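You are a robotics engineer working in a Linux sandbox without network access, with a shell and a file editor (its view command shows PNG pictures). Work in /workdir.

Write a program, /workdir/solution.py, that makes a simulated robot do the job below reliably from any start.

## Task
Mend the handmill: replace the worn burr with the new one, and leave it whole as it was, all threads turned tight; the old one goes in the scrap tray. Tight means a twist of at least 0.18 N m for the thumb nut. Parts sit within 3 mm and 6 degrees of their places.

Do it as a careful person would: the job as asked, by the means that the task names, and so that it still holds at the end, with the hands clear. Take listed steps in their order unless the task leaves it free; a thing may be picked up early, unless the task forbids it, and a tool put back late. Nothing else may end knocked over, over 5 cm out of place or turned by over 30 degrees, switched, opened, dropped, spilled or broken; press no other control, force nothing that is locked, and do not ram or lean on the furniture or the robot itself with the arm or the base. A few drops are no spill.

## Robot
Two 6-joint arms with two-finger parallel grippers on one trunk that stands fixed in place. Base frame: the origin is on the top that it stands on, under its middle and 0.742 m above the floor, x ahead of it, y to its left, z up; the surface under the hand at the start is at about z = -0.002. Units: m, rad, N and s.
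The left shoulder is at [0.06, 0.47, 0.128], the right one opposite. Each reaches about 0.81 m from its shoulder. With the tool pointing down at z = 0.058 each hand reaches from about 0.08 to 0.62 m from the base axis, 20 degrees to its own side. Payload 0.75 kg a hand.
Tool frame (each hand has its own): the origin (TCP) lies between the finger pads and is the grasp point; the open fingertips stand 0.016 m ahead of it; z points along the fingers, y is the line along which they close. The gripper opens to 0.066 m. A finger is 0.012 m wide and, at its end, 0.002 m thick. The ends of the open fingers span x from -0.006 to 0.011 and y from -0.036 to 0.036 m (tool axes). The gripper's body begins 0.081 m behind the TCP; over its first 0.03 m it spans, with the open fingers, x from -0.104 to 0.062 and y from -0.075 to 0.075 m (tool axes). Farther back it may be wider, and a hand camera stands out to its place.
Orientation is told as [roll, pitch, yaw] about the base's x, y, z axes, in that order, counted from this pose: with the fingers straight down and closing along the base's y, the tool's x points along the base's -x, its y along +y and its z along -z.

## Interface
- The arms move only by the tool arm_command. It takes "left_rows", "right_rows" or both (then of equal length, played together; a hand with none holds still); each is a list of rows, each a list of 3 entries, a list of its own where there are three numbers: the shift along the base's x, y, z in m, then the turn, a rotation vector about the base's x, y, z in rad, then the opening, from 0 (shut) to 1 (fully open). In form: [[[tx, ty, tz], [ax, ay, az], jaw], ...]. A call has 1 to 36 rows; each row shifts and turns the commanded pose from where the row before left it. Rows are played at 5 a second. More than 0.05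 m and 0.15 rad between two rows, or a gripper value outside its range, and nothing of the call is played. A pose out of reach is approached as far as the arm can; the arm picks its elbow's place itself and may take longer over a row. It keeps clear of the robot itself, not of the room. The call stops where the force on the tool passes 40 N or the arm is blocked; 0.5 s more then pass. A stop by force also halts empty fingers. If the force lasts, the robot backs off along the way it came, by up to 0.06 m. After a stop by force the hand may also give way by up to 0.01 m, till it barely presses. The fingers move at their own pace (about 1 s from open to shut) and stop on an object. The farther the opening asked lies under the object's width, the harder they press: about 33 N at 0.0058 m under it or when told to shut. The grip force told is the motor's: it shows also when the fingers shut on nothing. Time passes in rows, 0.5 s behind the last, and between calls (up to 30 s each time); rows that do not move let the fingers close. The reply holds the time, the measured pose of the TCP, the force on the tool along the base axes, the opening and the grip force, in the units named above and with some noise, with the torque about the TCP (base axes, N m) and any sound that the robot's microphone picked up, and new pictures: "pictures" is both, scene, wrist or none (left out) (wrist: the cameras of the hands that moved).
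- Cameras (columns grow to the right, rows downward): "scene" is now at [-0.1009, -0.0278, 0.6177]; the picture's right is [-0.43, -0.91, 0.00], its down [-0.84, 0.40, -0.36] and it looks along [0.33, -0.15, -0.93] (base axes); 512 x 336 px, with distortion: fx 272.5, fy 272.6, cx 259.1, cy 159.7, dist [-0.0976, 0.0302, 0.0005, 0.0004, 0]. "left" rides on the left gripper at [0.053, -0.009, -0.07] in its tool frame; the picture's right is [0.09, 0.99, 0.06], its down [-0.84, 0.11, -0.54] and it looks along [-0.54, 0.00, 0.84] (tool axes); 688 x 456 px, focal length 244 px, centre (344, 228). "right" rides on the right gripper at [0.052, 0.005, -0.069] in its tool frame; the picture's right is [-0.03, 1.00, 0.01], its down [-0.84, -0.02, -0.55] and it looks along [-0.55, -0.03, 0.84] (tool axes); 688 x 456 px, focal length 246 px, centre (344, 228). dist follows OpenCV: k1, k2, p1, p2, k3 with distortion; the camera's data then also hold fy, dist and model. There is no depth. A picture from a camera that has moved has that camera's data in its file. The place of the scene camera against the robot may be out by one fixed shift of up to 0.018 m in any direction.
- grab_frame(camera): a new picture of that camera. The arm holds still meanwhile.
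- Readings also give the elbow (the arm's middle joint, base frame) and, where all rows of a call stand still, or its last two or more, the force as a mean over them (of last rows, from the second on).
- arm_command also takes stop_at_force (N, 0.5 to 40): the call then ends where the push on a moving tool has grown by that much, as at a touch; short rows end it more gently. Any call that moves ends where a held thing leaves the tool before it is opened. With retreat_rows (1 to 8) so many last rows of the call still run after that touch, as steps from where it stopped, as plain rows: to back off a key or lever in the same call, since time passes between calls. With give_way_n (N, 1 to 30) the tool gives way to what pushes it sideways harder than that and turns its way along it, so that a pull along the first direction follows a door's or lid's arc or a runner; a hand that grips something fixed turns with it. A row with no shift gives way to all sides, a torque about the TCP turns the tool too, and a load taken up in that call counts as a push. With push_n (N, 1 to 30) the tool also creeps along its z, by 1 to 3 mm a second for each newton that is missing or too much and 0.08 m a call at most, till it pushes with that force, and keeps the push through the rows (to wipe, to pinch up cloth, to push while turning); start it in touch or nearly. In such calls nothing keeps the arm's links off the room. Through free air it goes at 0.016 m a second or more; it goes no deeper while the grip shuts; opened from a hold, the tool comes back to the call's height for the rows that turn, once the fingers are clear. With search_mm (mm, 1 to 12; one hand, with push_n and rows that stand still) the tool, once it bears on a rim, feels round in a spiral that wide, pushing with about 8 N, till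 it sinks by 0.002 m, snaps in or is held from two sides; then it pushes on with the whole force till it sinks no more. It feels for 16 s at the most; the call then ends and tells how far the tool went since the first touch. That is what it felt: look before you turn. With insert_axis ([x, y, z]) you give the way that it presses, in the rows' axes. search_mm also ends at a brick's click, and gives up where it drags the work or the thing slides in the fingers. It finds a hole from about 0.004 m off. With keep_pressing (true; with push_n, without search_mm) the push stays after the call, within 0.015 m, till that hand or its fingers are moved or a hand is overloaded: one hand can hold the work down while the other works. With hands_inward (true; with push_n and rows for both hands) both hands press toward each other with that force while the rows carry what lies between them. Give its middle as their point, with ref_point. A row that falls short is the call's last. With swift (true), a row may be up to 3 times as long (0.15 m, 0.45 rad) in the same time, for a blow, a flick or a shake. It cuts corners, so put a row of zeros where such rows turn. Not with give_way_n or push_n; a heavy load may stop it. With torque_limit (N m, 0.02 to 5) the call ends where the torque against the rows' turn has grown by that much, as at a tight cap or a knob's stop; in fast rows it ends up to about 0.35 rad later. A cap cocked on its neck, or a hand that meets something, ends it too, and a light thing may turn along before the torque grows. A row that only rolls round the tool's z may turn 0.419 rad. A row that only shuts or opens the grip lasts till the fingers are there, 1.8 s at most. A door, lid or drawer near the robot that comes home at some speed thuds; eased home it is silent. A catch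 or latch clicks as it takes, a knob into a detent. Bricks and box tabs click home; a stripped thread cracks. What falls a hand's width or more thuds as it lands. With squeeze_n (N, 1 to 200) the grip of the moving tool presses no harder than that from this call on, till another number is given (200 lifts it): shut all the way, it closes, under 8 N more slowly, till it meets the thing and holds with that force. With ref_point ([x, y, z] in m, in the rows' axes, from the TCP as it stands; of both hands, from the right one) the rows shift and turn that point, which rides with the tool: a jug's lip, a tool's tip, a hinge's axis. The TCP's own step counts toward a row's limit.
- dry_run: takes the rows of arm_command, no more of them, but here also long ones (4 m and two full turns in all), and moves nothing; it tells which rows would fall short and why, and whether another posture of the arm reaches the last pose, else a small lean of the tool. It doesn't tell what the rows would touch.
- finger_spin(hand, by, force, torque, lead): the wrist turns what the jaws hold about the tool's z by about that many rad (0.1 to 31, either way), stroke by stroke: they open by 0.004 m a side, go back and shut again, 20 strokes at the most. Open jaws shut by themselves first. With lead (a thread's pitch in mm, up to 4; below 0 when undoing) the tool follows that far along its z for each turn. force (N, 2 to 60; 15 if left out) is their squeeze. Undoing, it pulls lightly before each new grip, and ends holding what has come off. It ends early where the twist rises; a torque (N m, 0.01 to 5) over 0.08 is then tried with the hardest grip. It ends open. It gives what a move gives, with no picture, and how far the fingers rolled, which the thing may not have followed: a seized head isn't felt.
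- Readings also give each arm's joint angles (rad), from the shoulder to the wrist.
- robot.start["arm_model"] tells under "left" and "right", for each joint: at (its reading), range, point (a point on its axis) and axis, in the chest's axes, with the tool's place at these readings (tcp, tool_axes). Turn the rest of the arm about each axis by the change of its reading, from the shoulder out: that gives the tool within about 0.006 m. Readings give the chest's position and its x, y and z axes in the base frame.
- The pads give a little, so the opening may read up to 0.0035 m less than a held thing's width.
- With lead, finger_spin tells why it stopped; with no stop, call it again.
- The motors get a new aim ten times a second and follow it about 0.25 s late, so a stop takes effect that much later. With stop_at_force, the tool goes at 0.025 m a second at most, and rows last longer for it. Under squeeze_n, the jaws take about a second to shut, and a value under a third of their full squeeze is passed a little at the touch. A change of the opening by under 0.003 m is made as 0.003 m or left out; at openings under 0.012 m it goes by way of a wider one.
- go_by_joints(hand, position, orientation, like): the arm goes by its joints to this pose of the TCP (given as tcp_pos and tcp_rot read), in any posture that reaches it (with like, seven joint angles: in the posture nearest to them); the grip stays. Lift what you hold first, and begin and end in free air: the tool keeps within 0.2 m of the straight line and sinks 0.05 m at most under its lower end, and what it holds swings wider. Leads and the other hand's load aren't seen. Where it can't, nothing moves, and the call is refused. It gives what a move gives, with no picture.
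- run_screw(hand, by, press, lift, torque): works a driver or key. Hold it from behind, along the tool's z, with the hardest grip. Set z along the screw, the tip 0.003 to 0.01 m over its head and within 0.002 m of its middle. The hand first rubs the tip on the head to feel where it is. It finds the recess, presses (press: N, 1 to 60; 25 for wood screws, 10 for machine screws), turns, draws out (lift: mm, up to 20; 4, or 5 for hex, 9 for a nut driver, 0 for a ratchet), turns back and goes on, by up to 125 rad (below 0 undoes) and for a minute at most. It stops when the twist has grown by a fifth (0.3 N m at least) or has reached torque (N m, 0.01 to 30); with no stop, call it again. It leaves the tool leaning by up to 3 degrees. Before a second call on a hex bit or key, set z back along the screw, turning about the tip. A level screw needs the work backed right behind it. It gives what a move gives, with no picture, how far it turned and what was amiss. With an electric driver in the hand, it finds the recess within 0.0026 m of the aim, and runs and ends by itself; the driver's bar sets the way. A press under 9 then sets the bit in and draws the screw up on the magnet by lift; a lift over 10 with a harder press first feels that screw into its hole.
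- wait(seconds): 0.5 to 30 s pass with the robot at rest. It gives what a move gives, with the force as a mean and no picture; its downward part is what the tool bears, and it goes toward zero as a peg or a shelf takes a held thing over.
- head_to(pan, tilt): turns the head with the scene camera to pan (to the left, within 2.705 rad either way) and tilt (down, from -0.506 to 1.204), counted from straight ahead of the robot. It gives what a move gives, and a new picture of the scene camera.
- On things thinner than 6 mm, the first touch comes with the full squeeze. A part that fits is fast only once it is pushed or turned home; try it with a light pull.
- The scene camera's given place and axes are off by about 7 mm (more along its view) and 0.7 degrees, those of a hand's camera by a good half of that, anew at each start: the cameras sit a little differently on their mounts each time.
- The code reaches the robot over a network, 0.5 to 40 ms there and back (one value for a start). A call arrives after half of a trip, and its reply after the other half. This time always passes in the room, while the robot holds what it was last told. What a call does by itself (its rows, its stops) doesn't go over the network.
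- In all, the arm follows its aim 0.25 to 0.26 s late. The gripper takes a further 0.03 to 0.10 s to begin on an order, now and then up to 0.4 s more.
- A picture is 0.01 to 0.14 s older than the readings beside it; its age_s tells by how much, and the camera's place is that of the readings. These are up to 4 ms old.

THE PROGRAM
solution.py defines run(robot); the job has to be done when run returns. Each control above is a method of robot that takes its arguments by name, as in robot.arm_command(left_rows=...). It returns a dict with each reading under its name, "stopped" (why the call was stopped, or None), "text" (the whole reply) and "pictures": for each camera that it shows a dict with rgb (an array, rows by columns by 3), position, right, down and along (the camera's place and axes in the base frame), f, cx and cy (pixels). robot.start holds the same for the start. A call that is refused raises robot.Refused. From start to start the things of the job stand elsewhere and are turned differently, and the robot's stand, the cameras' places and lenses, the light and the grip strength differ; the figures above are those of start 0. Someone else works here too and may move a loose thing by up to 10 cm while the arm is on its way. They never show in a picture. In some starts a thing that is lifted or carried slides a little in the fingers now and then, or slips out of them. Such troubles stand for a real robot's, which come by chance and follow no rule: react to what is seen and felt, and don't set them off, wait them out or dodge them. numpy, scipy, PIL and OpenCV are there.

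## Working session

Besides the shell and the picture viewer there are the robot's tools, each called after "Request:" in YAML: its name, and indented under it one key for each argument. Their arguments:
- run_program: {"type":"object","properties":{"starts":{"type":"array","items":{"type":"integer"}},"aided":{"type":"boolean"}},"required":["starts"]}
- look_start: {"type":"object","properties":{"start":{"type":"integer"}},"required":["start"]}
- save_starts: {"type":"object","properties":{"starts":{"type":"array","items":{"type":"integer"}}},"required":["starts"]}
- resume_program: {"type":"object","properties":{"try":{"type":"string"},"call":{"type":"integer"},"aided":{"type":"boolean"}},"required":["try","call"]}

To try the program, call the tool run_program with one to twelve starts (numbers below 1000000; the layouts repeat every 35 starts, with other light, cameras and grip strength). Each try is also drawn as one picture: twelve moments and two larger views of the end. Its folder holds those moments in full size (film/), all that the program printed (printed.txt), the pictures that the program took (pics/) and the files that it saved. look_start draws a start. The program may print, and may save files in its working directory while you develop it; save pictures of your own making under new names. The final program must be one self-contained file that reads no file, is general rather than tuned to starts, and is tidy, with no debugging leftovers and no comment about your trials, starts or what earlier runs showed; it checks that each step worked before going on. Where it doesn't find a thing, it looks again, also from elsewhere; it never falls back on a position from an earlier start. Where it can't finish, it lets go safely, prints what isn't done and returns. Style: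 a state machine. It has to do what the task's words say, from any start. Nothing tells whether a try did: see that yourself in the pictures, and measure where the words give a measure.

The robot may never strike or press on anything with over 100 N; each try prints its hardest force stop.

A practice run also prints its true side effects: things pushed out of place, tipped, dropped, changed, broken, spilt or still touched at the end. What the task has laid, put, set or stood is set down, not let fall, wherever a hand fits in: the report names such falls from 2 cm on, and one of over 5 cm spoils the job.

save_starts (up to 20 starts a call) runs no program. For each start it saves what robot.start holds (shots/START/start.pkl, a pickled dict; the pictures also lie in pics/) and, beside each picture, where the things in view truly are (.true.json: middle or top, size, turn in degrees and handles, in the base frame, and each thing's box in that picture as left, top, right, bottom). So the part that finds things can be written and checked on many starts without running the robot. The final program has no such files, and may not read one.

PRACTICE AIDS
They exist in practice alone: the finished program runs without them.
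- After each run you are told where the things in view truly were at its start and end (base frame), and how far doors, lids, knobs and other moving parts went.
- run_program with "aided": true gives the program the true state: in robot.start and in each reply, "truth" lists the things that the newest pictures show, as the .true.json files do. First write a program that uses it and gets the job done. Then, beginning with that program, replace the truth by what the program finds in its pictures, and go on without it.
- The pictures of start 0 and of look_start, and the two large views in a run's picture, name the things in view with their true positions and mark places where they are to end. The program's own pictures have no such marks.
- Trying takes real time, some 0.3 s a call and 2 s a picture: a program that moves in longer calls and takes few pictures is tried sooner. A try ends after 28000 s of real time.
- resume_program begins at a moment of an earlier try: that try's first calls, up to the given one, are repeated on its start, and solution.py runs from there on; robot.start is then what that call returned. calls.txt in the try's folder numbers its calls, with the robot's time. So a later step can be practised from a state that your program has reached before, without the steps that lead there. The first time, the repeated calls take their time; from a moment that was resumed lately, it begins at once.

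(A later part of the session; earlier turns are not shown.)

Request:
run_program:
  starts: [850,851,853,856,859,862,865,868,871,875,876,879]

```text
start 850: the program ran to its end; ended at 940 s after 535 calls; force stops 0; side effects: none; picture: runs/093_start850/film.png
truly, at the start (base frame, m): new burr middle [0.129, -0.173, -0.002], turned 94.0 degrees; runner with its shaft middle [0.195, 0.096, 0.126], turned -85.0 degrees; brass hopper middle [0.195, 0.096, 0.106], turned -85.0 degrees; crank middle [0.198, 0.056, 0.18], turned -85.0 degrees; thumb nut middle [0.195, 0.096, 0.178], turned -85.0 degrees; scrap tray top [0.328, -0.102, -0.005], turned -121.0 degrees; scrap tray middle [0.328, -0.102, 0.002], turned -121.0 degrees; leaflet middle [0.401, 0.392, 0.116], turned -81.0 degrees; sealed herb jar middle [0.564, -0.086, 0.061], turned -135.0 degrees; sealed herb jar middle [0.563, -0.246, 0.061], turned -49.0 degrees
truly, at the end (base frame, m): runner with its shaft middle [0.195, 0.096, 0.126], turned -84.0 degrees; brass hopper middle [0.195, 0.095, 0.106], turned -85.0 degrees; crank middle [0.198, 0.056, 0.18], turned -85.0 degrees; thumb nut middle [0.195, 0.096, 0.178], turned 0.0 degrees; worn burr middle [0.333, -0.097, 0.002], turned -1.0 degrees; scrap tray top [0.328, -0.102, -0.005], turned -121.0 degrees; leaflet middle [0.401, 0.392, 0.116], turned -81.0 degrees
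The thumb nut took a twist of 0.32 N m.
The handmill is mended.

start 851: the program ran to its end; ended at 941 s after 517 calls; force stops 0; side effects: none; picture: runs/093_start851/film.png
truly, at the start (base frame, m): new burr middle [0.216, -0.125, 0.001], turned -10.0 degrees; runner with its shaft middle [0.192, 0.041, 0.123], turned -89.0 degrees; brass hopper middle [0.192, 0.041, 0.104], turned -89.0 degrees; crank middle [0.192, 0.002, 0.174], turned -89.0 degrees; thumb nut middle [0.192, 0.041, 0.172], turned -89.0 degrees; scrap tray top [0.173, -0.305, -0.002], turned -97.0 degrees; leaflet middle [0.434, 0.389, 0.119], turned -72.0 degrees; scrap tray middle [0.173, -0.305, 0.005], turned -97.0 degrees; sealed herb jar middle [0.556, -0.178, 0.067], turned -66.0 degrees; sealed herb jar middle [0.576, -0.325, 0.067], turned -84.0 degrees; sealed herb jar middle [0.547, -0.433, 0.067], turned -73.0 degrees
truly, at the end (base frame, m): runner with its shaft middle [0.192, 0.04, 0.123], turned -88.0 degrees; brass hopper middle [0.192, 0.04, 0.104], turned -90.0 degrees; crank middle [0.192, 0.002, 0.174], turned -89.0 degrees; thumb nut middle [0.192, 0.041, 0.172], turned 158.0 degrees; worn burr middle [0.174, -0.308, 0.005], turned -15.0 degrees; scrap tray top [0.173, -0.305, -0.002], turned -97.0 degrees; leaflet middle [0.434, 0.389, 0.119], turned -72.0 degrees; scrap tray middle [0.173, -0.305, 0.005], turned -97.0 degrees; sealed herb jar middle [0.547, -0.433, 0.067], turned -73.0 degrees
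The thumb nut took a twist of 0.32 N m.
The handmill is mended.

start 853: the program ran to its end; ended at 858 s after 492 calls; force stops 0; side effects: none; picture: runs/093_start853/film.png
truly, at the start (base frame, m): new burr middle [0.277, -0.061, 0.004], turned -146.0 degrees; runner with its shaft middle [0.145, 0.061, 0.125], turned -86.0 degrees; brass hopper middle [0.145, 0.061, 0.106], turned -86.0 degrees; crank middle [0.148, 0.021, 0.174], turned -86.0 degrees; thumb nut middle [0.145, 0.061, 0.175], turned 1.0 degrees; scrap tray top [0.061, -0.238, 0.002], turned 90.0 degrees; sealed herb jar middle [0.492, -0.275, 0.07], turned -94.0 degrees; sealed herb jar middle [0.539, -0.121, 0.07], turned -84.0 degrees; leaflet middle [0.383, 0.359, 0.13], turned -76.0 degrees; scrap tray middle [0.061, -0.238, 0.008], turned 90.0 degrees; sealed herb jar middle [0.532, -0.415, 0.07], turned -84.0 degrees
truly, at the end (base frame, m): runner with its shaft middle [0.145, 0.06, 0.125], turned -85.0 degrees; brass hopper middle [0.145, 0.06, 0.106], turned -86.0 degrees; crank middle [0.148, 0.022, 0.176], turned -86.0 degrees; thumb nut middle [0.145, 0.061, 0.174], turned -147.0 degrees; worn burr middle [0.063, -0.236, 0.008], turned 165.0 degrees; scrap tray top [0.061, -0.238, 0.002], turned 90.0 degrees; leaflet middle [0.383, 0.359, 0.13], turned -76.0 degrees; sealed herb jar middle [0.492, -0.275, 0.07], turned -94.0 degrees; scrap tray middle [0.061, -0.238, 0.008], turned 90.0 degrees; sealed herb jar middle [0.532, -0.415, 0.07], turned -84.0 degrees
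The thumb nut took a twist of 0.32 N m.
The handmill is mended.

start 856: the program ran to its end; ended at 934 s after 516 calls; force stops 0; side effects: none; picture: runs/093_start856/film.png
truly, at the start (base frame, m): new burr middle [0.211, -0.085, 0.001], turned 64.0 degrees; runner with its shaft middle [0.186, 0.083, 0.122], turned -86.0 degrees; brass hopper middle [0.186, 0.083, 0.103], turned -86.0 degrees; crank middle [0.189, 0.044, 0.171], turned -86.0 degrees; thumb nut middle [0.186, 0.083, 0.172], turned -83.0 degrees; scrap tray top [0.086, -0.266, -0.001], turned -89.0 degrees; leaflet middle [0.428, 0.303, 0.118], turned -65.0 degrees; scrap tray middle [0.086, -0.266, 0.005], turned -89.0 degrees; sealed herb jar middle [0.572, -0.126, 0.067], turned -82.0 degrees; sealed herb jar middle [0.547, -0.252, 0.067], turned -97.0 degrees
truly, at the end (base frame, m): runner with its shaft middle [0.186, 0.084, 0.122], turned -84.0 degrees; brass hopper middle [0.187, 0.082, 0.103], turned -86.0 degrees; crank middle [0.189, 0.046, 0.173], turned -85.0 degrees; thumb nut middle [0.186, 0.083, 0.171], turned 72.0 degrees; worn burr middle [0.089, -0.267, 0.005], turned 16.0 degrees; scrap tray top [0.086, -0.266, -0.001], turned -89.0 degrees; leaflet middle [0.428, 0.303, 0.118], turned -65.0 degrees; scrap tray middle [0.086, -0.266, 0.005], turned -89.0 degrees; sealed herb jar middle [0.547, -0.252, 0.067], turned -97.0 degrees
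The thumb nut took a twist of 0.32 N m.
The handmill is mended.

start 859: the program ran to its end; ended at 1032 s after 582 calls; force stops 0; side effects: none; picture: runs/093_start859/film.png
truly, at the start (base frame, m): new burr middle [0.291, -0.189, 0.005], turned -63.0 degrees; runner with its shaft middle [0.126, 0.081, 0.126], turned -93.0 degrees; brass hopper middle [0.126, 0.081, 0.107], turned -93.0 degrees; crank middle [0.125, 0.042, 0.177], turned -93.0 degrees; thumb nut middle [0.126, 0.081, 0.175], turned -93.0 degrees; scrap tray top [0.014, -0.246, 0.003], turned -116.0 degrees; sealed herb jar middle [0.444, -0.153, 0.071], turned -45.0 degrees; sealed herb jar middle [0.475, -0.273, 0.071], turned -102.0 degrees; leaflet middle [0.343, 0.393, 0.128], turned -80.0 degrees; scrap tray middle [0.014, -0.246, 0.01], turned -116.0 degrees
truly, at the end (base frame, m): runner with its shaft middle [0.126, 0.08, 0.126], turned -91.0 degrees; brass hopper middle [0.127, 0.079, 0.107], turned -94.0 degrees; crank middle [0.125, 0.042, 0.177], turned -93.0 degrees; thumb nut middle [0.126, 0.081, 0.175], turned -130.0 degrees; worn burr middle [0.017, -0.248, 0.009], turned 136.0 degrees; scrap tray top [0.014, -0.246, 0.003], turned -116.0 degrees; leaflet middle [0.343, 0.393, 0.128], turned -80.0 degrees; sealed herb jar middle [0.473, -0.451, 0.071], turned -30.0 degrees; sealed herb jar middle [0.475, -0.273, 0.071], turned -102.0 degrees; sealed herb jar middle [0.444, -0.153, 0.071], turned -45.0 degrees; scrap tray middle [0.014, -0.246, 0.01], turned -116.0 degrees
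Trouble: the fingers missed the worn burr.
The thumb nut took a twist of 0.33 N m.
The handmill is mended.

start 862: the program ran to its end; ended at 980 s after 568 calls; force stops 0; side effects: none; picture: runs/093_start862/film.png
truly, at the start (base frame, m): new burr middle [0.282, -0.25, 0.002], turned 72.0 degrees; runner with its shaft middle [0.196, 0.054, 0.132], turned -85.0 degrees; brass hopper middle [0.196, 0.054, 0.112], turned -85.0 degrees; crank middle [0.2, 0.013, 0.187], turned -85.0 degrees; thumb nut middle [0.196, 0.054, 0.184], turned -85.0 degrees; scrap tray top [0.333, -0.092, -0.001], turned 80.0 degrees; leaflet middle [0.462, 0.378, 0.131], turned -85.0 degrees; scrap tray middle [0.333, -0.092, 0.006], turned 80.0 degrees; sealed herb jar middle [0.599, -0.109, 0.069], turned -113.0 degrees
truly, at the end (base frame, m): runner with its shaft middle [0.196, 0.055, 0.132], turned -84.0 degrees; brass hopper middle [0.196, 0.053, 0.112], turned -86.0 degrees; crank middle [0.2, 0.014, 0.186], turned -85.0 degrees; thumb nut middle [0.196, 0.054, 0.184], turned -153.0 degrees; worn burr middle [0.335, -0.087, 0.006], turned 18.0 degrees; scrap tray top [0.333, -0.092, -0.001], turned 80.0 degrees; leaflet middle [0.462, 0.378, 0.131], turned -85.0 degrees
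Trouble: the thumb nut slipped out of the fingers.
Trouble: the crank does not sit on the shaft.
The thumb nut took a twist of 0.32 N m.
The handmill is mended.

start 865: the program ran to its end; ended at 981 s after 565 calls; force stops 0; side effects: none; picture: runs/093_start865/film.png
truly, at the start (base frame, m): new burr middle [0.118, -0.17, 0.0], turned 84.0 degrees; runner with its shaft middle [0.154, 0.054, 0.122], turned -95.0 degrees; brass hopper middle [0.154, 0.054, 0.103], turned -95.0 degrees; crank middle [0.151, 0.014, 0.173], turned -95.0 degrees; thumb nut middle [0.154, 0.054, 0.173], turned 56.0 degrees; scrap tray top [0.21, -0.354, -0.002], turned 76.0 degrees; leaflet middle [0.374, 0.325, 0.121], turned -110.0 degrees; sealed herb jar middle [0.471, -0.189, 0.063], turned -135.0 degrees; sealed herb jar middle [0.501, -0.347, 0.063], turned -90.0 degrees; scrap tray middle [0.21, -0.354, 0.004], turned 76.0 degrees; sealed herb jar middle [0.46, -0.455, 0.063], turned -90.0 degrees
truly, at the end (base frame, m): runner with its shaft middle [0.154, 0.054, 0.122], turned -93.0 degrees; brass hopper middle [0.153, 0.053, 0.103], turned -97.0 degrees; crank middle [0.15, 0.015, 0.174], turned -95.0 degrees; thumb nut middle [0.154, 0.054, 0.172], turned -132.0 degrees; worn burr middle [0.207, -0.352, 0.004], turned -44.0 degrees; scrap tray top [0.21, -0.353, -0.002], turned 76.0 degrees; leaflet middle [0.374, 0.325, 0.121], turned -110.0 degrees; scrap tray middle [0.21, -0.353, 0.004], turned 76.0 degrees; sealed herb jar middle [0.46, -0.455, 0.063], turned -90.0 degrees; sealed herb jar middle [0.501, -0.347, 0.063], turned -90.0 degrees; sealed herb jar middle [0.471, -0.189, 0.063], turned -135.0 degrees
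Trouble: the new burr is not where it was.
The thumb nut took a twist of 0.32 N m.
The handmill is mended.

start 868: the program ran to its end; ended at 1093 s after 598 calls; force stops 0; side effects: none; picture: runs/093_start868/film.png
truly, at the start (base frame, m): new burr middle [-0.003, -0.319, 0.006], turned 125.0 degrees; runner with its shaft middle [0.127, 0.067, 0.14], turned -94.0 degrees; brass hopper middle [0.127, 0.067, 0.119], turned -94.0 degrees; crank middle [0.123, 0.024, 0.198], turned -94.0 degrees; thumb nut middle [0.127, 0.067, 0.195], turned -94.0 degrees; scrap tray top [0.186, -0.096, 0.003], turned 177.0 degrees; sealed herb jar middle [0.417, -0.481, 0.075], turned -113.0 degrees; leaflet middle [0.358, 0.31, 0.141], turned -99.0 degrees; sealed herb jar middle [0.431, -0.324, 0.075], turned -67.0 degrees; sealed herb jar middle [0.465, -0.196, 0.075], turned -105.0 degrees; sealed herb jar middle [0.665, -0.428, 0.075], turned 87.0 degrees
truly, at the end (base frame, m): runner with its shaft middle [0.127, 0.067, 0.14], turned -93.0 degrees; brass hopper middle [0.127, 0.065, 0.119], turned -95.0 degrees; crank middle [0.124, 0.024, 0.197], turned -94.0 degrees; thumb nut middle [0.127, 0.067, 0.195], turned -84.0 degrees; worn burr middle [0.184, -0.092, 0.01], turned -91.0 degrees; scrap tray top [0.186, -0.096, 0.003], turned 177.0 degrees; leaflet middle [0.358, 0.31, 0.141], turned -99.0 degrees; sealed herb jar middle [0.431, -0.324, 0.075], turned -67.0 degrees; sealed herb jar middle [0.417, -0.481, 0.075], turned -113.0 degrees; sealed herb jar middle [0.465, -0.196, 0.075], turned -105.0 degrees
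The thumb nut took a twist of 0.36 N m.
The handmill is mended.

start 871: the program ran to its end; ended at 929 s after 506 calls; force stops 0; side effects: none; picture: runs/093_start871/film.png
truly, at the start (base frame, m): new burr middle [0.211, -0.099, -0.003], turned -126.0 degrees; runner with its shaft middle [0.175, 0.076, 0.117], turned -95.0 degrees; brass hopper middle [0.175, 0.076, 0.099], turned -95.0 degrees; crank middle [0.172, 0.038, 0.168], turned -95.0 degrees; thumb nut middle [0.175, 0.076, 0.166], turned -95.0 degrees; scrap tray top [0.206, -0.319, -0.005], turned 135.0 degrees; sealed herb jar middle [0.487, -0.206, 0.067], turned -96.0 degrees; leaflet middle [0.433, 0.334, 0.122], turned -85.0 degrees; scrap tray middle [0.206, -0.319, 0.002], turned 135.0 degrees; sealed herb jar middle [0.521, -0.326, 0.067], turned -90.0 degrees; sealed herb jar middle [0.455, -0.457, 0.067], turned -74.0 degrees
truly, at the end (base frame, m): runner with its shaft middle [0.175, 0.076, 0.117], turned -92.0 degrees; brass hopper middle [0.175, 0.075, 0.099], turned -95.0 degrees; crank middle [0.173, 0.038, 0.168], turned -94.0 degrees; thumb nut middle [0.175, 0.076, 0.166], turned 173.0 degrees; worn burr middle [0.209, -0.318, 0.001], turned 30.0 degrees; scrap tray top [0.206, -0.319, -0.005], turned 135.0 degrees; leaflet middle [0.433, 0.334, 0.122], turned -85.0 degrees; scrap tray middle [0.206, -0.319, 0.002], turned 135.0 degrees; sealed herb jar middle [0.455, -0.457, 0.067], turned -74.0 degrees; sealed herb jar middle [0.521, -0.326, 0.067], turned -90.0 degrees; sealed herb jar middle [0.487, -0.206, 0.067], turned -96.0 degrees
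The thumb nut took a twist of 0.32 N m.
The handmill is mended.

start 875: the program ran to its end; ended at 963 s after 544 calls; force stops 0; side effects: none; picture: runs/093_start875/film.png
truly, at the start (base frame, m): new burr middle [0.119, -0.178, 0.005], turned -20.0 degrees; runner with its shaft middle [0.205, 0.031, 0.129], turned -94.0 degrees; brass hopper middle [0.205, 0.031, 0.11], turned -94.0 degrees; crank middle [0.203, -0.01, 0.18], turned -94.0 degrees; thumb nut middle [0.205, 0.031, 0.181], turned -42.0 degrees; scrap tray top [0.039, -0.295, 0.002], turned -98.0 degrees; leaflet middle [0.471, 0.281, 0.127], turned -105.0 degrees; sealed herb jar middle [0.525, -0.231, 0.072], turned -132.0 degrees; sealed herb jar middle [0.537, -0.362, 0.072], turned -65.0 degrees; sealed herb jar middle [0.536, -0.525, 0.072], turned -113.0 degrees; scrap tray middle [0.039, -0.295, 0.009], turned -98.0 degrees
truly, at the end (base frame, m): runner with its shaft middle [0.205, 0.032, 0.129], turned -92.0 degrees; brass hopper middle [0.206, 0.031, 0.11], turned -95.0 degrees; crank middle [0.203, -0.008, 0.182], turned -94.0 degrees; thumb nut middle [0.205, 0.031, 0.18], turned -13.0 degrees; worn burr middle [0.041, -0.298, 0.008], turned -179.0 degrees; scrap tray top [0.039, -0.295, 0.002], turned -98.0 degrees; leaflet middle [0.471, 0.281, 0.127], turned -105.0 degrees; scrap tray middle [0.039, -0.295, 0.009], turned -98.0 degrees; sealed herb jar middle [0.537, -0.362, 0.072], turned -65.0 degrees; sealed herb jar middle [0.525, -0.231, 0.072], turned -132.0 degrees; sealed herb jar middle [0.536, -0.525, 0.072], turned -113.0 degrees
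The thumb nut took a twist of 0.32 N m.
The handmill is mended.

start 876: the program ran to its end; ended at 979 s after 547 calls; force stops 0; side effects: none; picture: runs/093_start876/film.png
truly, at the start (base frame, m): new burr middle [0.355, -0.324, 0.004], turned -52.0 degrees; runner with its shaft middle [0.149, 0.002, 0.125], turned -83.0 degrees; brass hopper middle [0.149, 0.002, 0.106], turned -83.0 degrees; crank middle [0.154, -0.036, 0.176], turned -83.0 degrees; thumb nut middle [0.149, 0.002, 0.174], turned -83.0 degrees; scrap tray top [0.248, -0.15, 0.001], turned 95.0 degrees; leaflet middle [0.347, 0.38, 0.124], turned -72.0 degrees; sealed herb jar middle [0.511, -0.353, 0.07], turned -41.0 degrees; scrap tray middle [0.248, -0.15, 0.008], turned 95.0 degrees; sealed herb jar middle [0.544, -0.169, 0.07], turned -96.0 degrees; sealed herb jar middle [0.562, -0.497, 0.07], turned -56.0 degrees
truly, at the end (base frame, m): runner with its shaft middle [0.149, 0.002, 0.125], turned -82.0 degrees; brass hopper middle [0.15, 0.002, 0.106], turned -84.0 degrees; crank middle [0.154, -0.037, 0.176], turned -84.0 degrees; thumb nut middle [0.149, 0.002, 0.174], turned -92.0 degrees; worn burr middle [0.249, -0.15, 0.007], turned -60.0 degrees; scrap tray top [0.248, -0.15, 0.001], turned 95.0 degrees; leaflet middle [0.347, 0.38, 0.124], turned -72.0 degrees; sealed herb jar middle [0.511, -0.353, 0.07], turned -41.0 degrees; scrap tray middle [0.248, -0.15, 0.008], turned 95.0 degrees
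The thumb nut took a twist of 0.32 N m.
The handmill is mended.

start 879: the program ran to its end; ended at 1276 s after 627 calls; force stops 0; side effects: none; picture: runs/093_start879/film.png
truly, at the start (base frame, m): new burr middle [0.236, -0.143, 0.003], turned -72.0 degrees; runner with its shaft middle [0.15, -0.031, 0.132], turned -96.0 degrees; brass hopper middle [0.15, -0.031, 0.112], turned -96.0 degrees; crank middle [0.146, -0.073, 0.184], turned -96.0 degrees; thumb nut middle [0.15, -0.031, 0.185], turned -26.0 degrees; scrap tray top [0.243, -0.382, 0.001], turned 81.0 degrees; sealed herb jar middle [0.463, -0.329, 0.074], turned -103.0 degrees; scrap tray middle [0.243, -0.382, 0.008], turned 81.0 degrees; leaflet middle [0.426, 0.259, 0.124], turned -94.0 degrees; sealed herb jar middle [0.466, -0.458, 0.074], turned -111.0 degrees; sealed herb jar middle [0.437, -0.583, 0.074], turned -81.0 degrees
truly, at the end (base frame, m): runner with its shaft middle [0.15, -0.03, 0.132], turned -94.0 degrees; brass hopper middle [0.151, -0.031, 0.112], turned -97.0 degrees; crank middle [0.147, -0.071, 0.186], turned -95.0 degrees; thumb nut middle [0.15, -0.031, 0.184], turned -1.0 degrees; worn burr middle [0.245, -0.382, 0.007], turned -120.0 degrees; scrap tray top [0.243, -0.382, 0.001], turned 81.0 degrees; scrap tray middle [0.243, -0.382, 0.008], turned 81.0 degrees; leaflet middle [0.426, 0.259, 0.124], turned -94.0 degrees; sealed herb jar middle [0.463, -0.329, 0.074], turned -103.0 degrees; sealed herb jar middle [0.466, -0.458, 0.074], turned -111.0 degrees; sealed herb jar middle [0.437, -0.583, 0.074], turned -81.0 degrees
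Trouble: the runner is not where it was.
The thumb nut took a twist of 0.36 N m.
The handmill is mended.
```

```bash
cd /workdir; cmp solution.py runs/093_start879/solution.py && echo same; python3 - <<'E'
import cv2,numpy as np,glob
ims=[]
for d in sorted(glob.glob('runs/093_*')):
    im=cv2.resize(cv2.imread(sorted(glob.glob(d+'/film/*.png'))[-1]),(480,315)); cv2.putText(im,d[-3:],(5,22),0,.7,(0,255,255),2); ims.append(im)
cv2.imwrite('/tmp/ends093.png',np.vstack([np.hstack(ims[i:i+3]) for i in range(0,12,3)]))
E
```

```text
same
```

View /tmp/ends093.png

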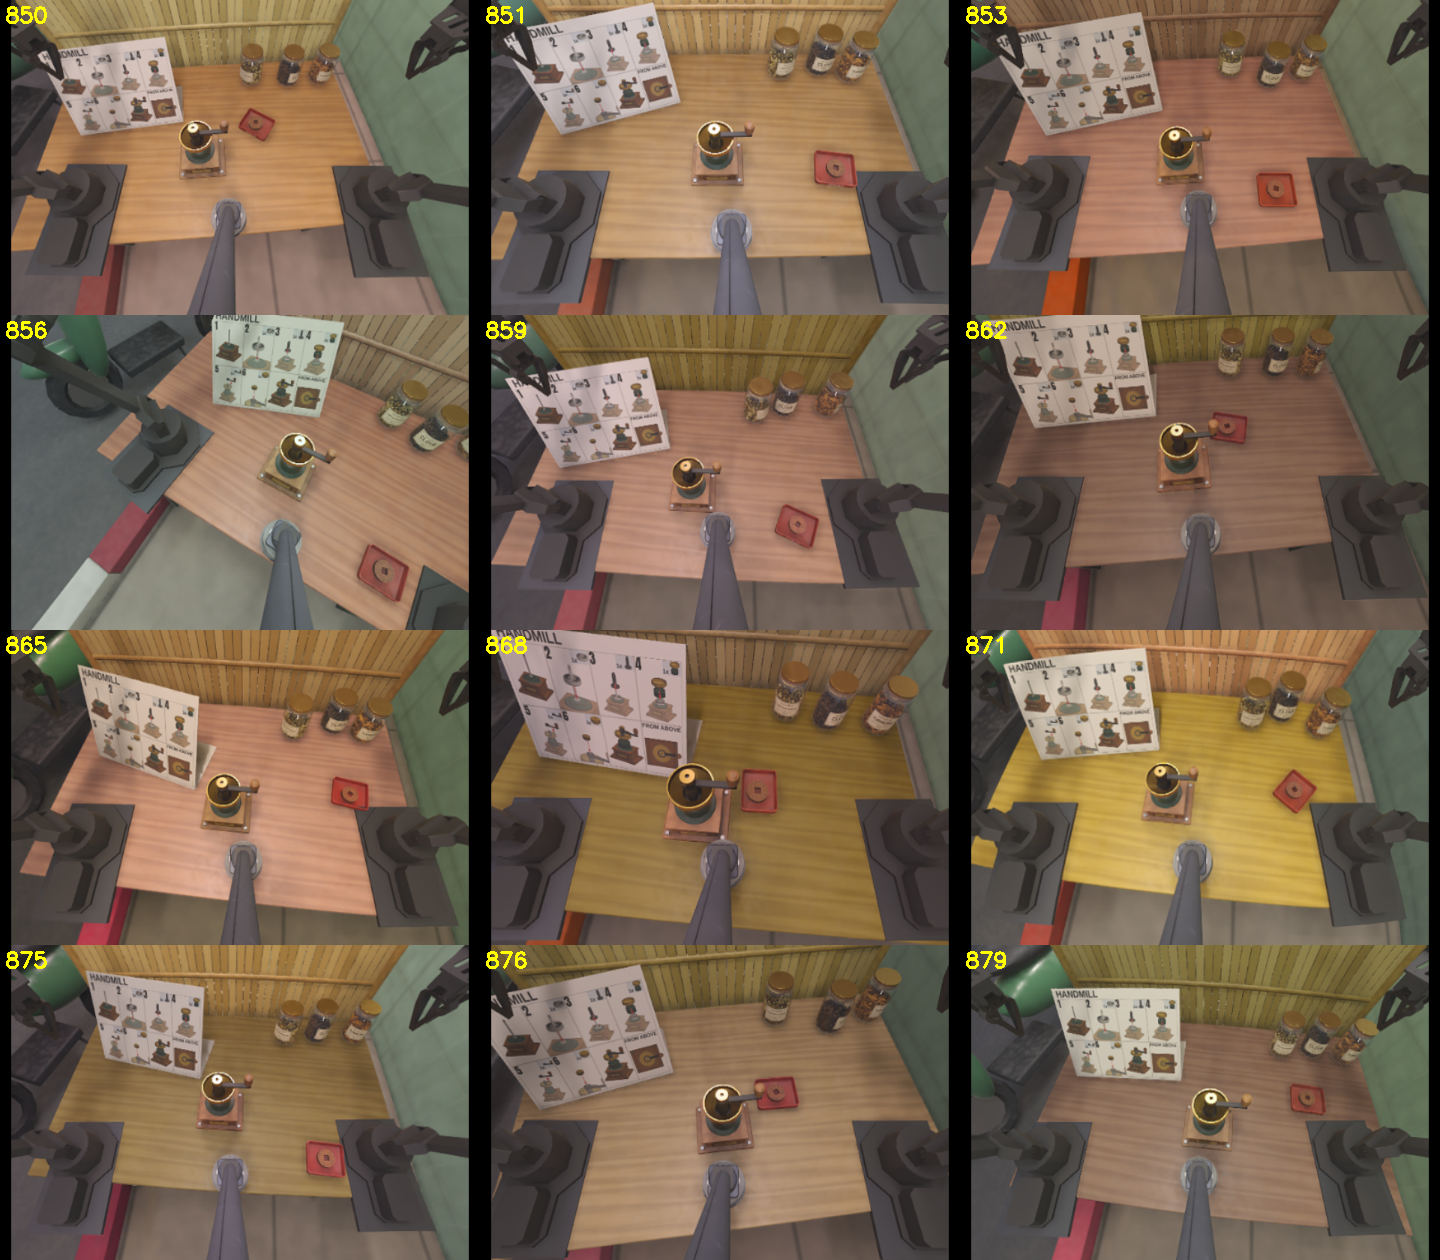

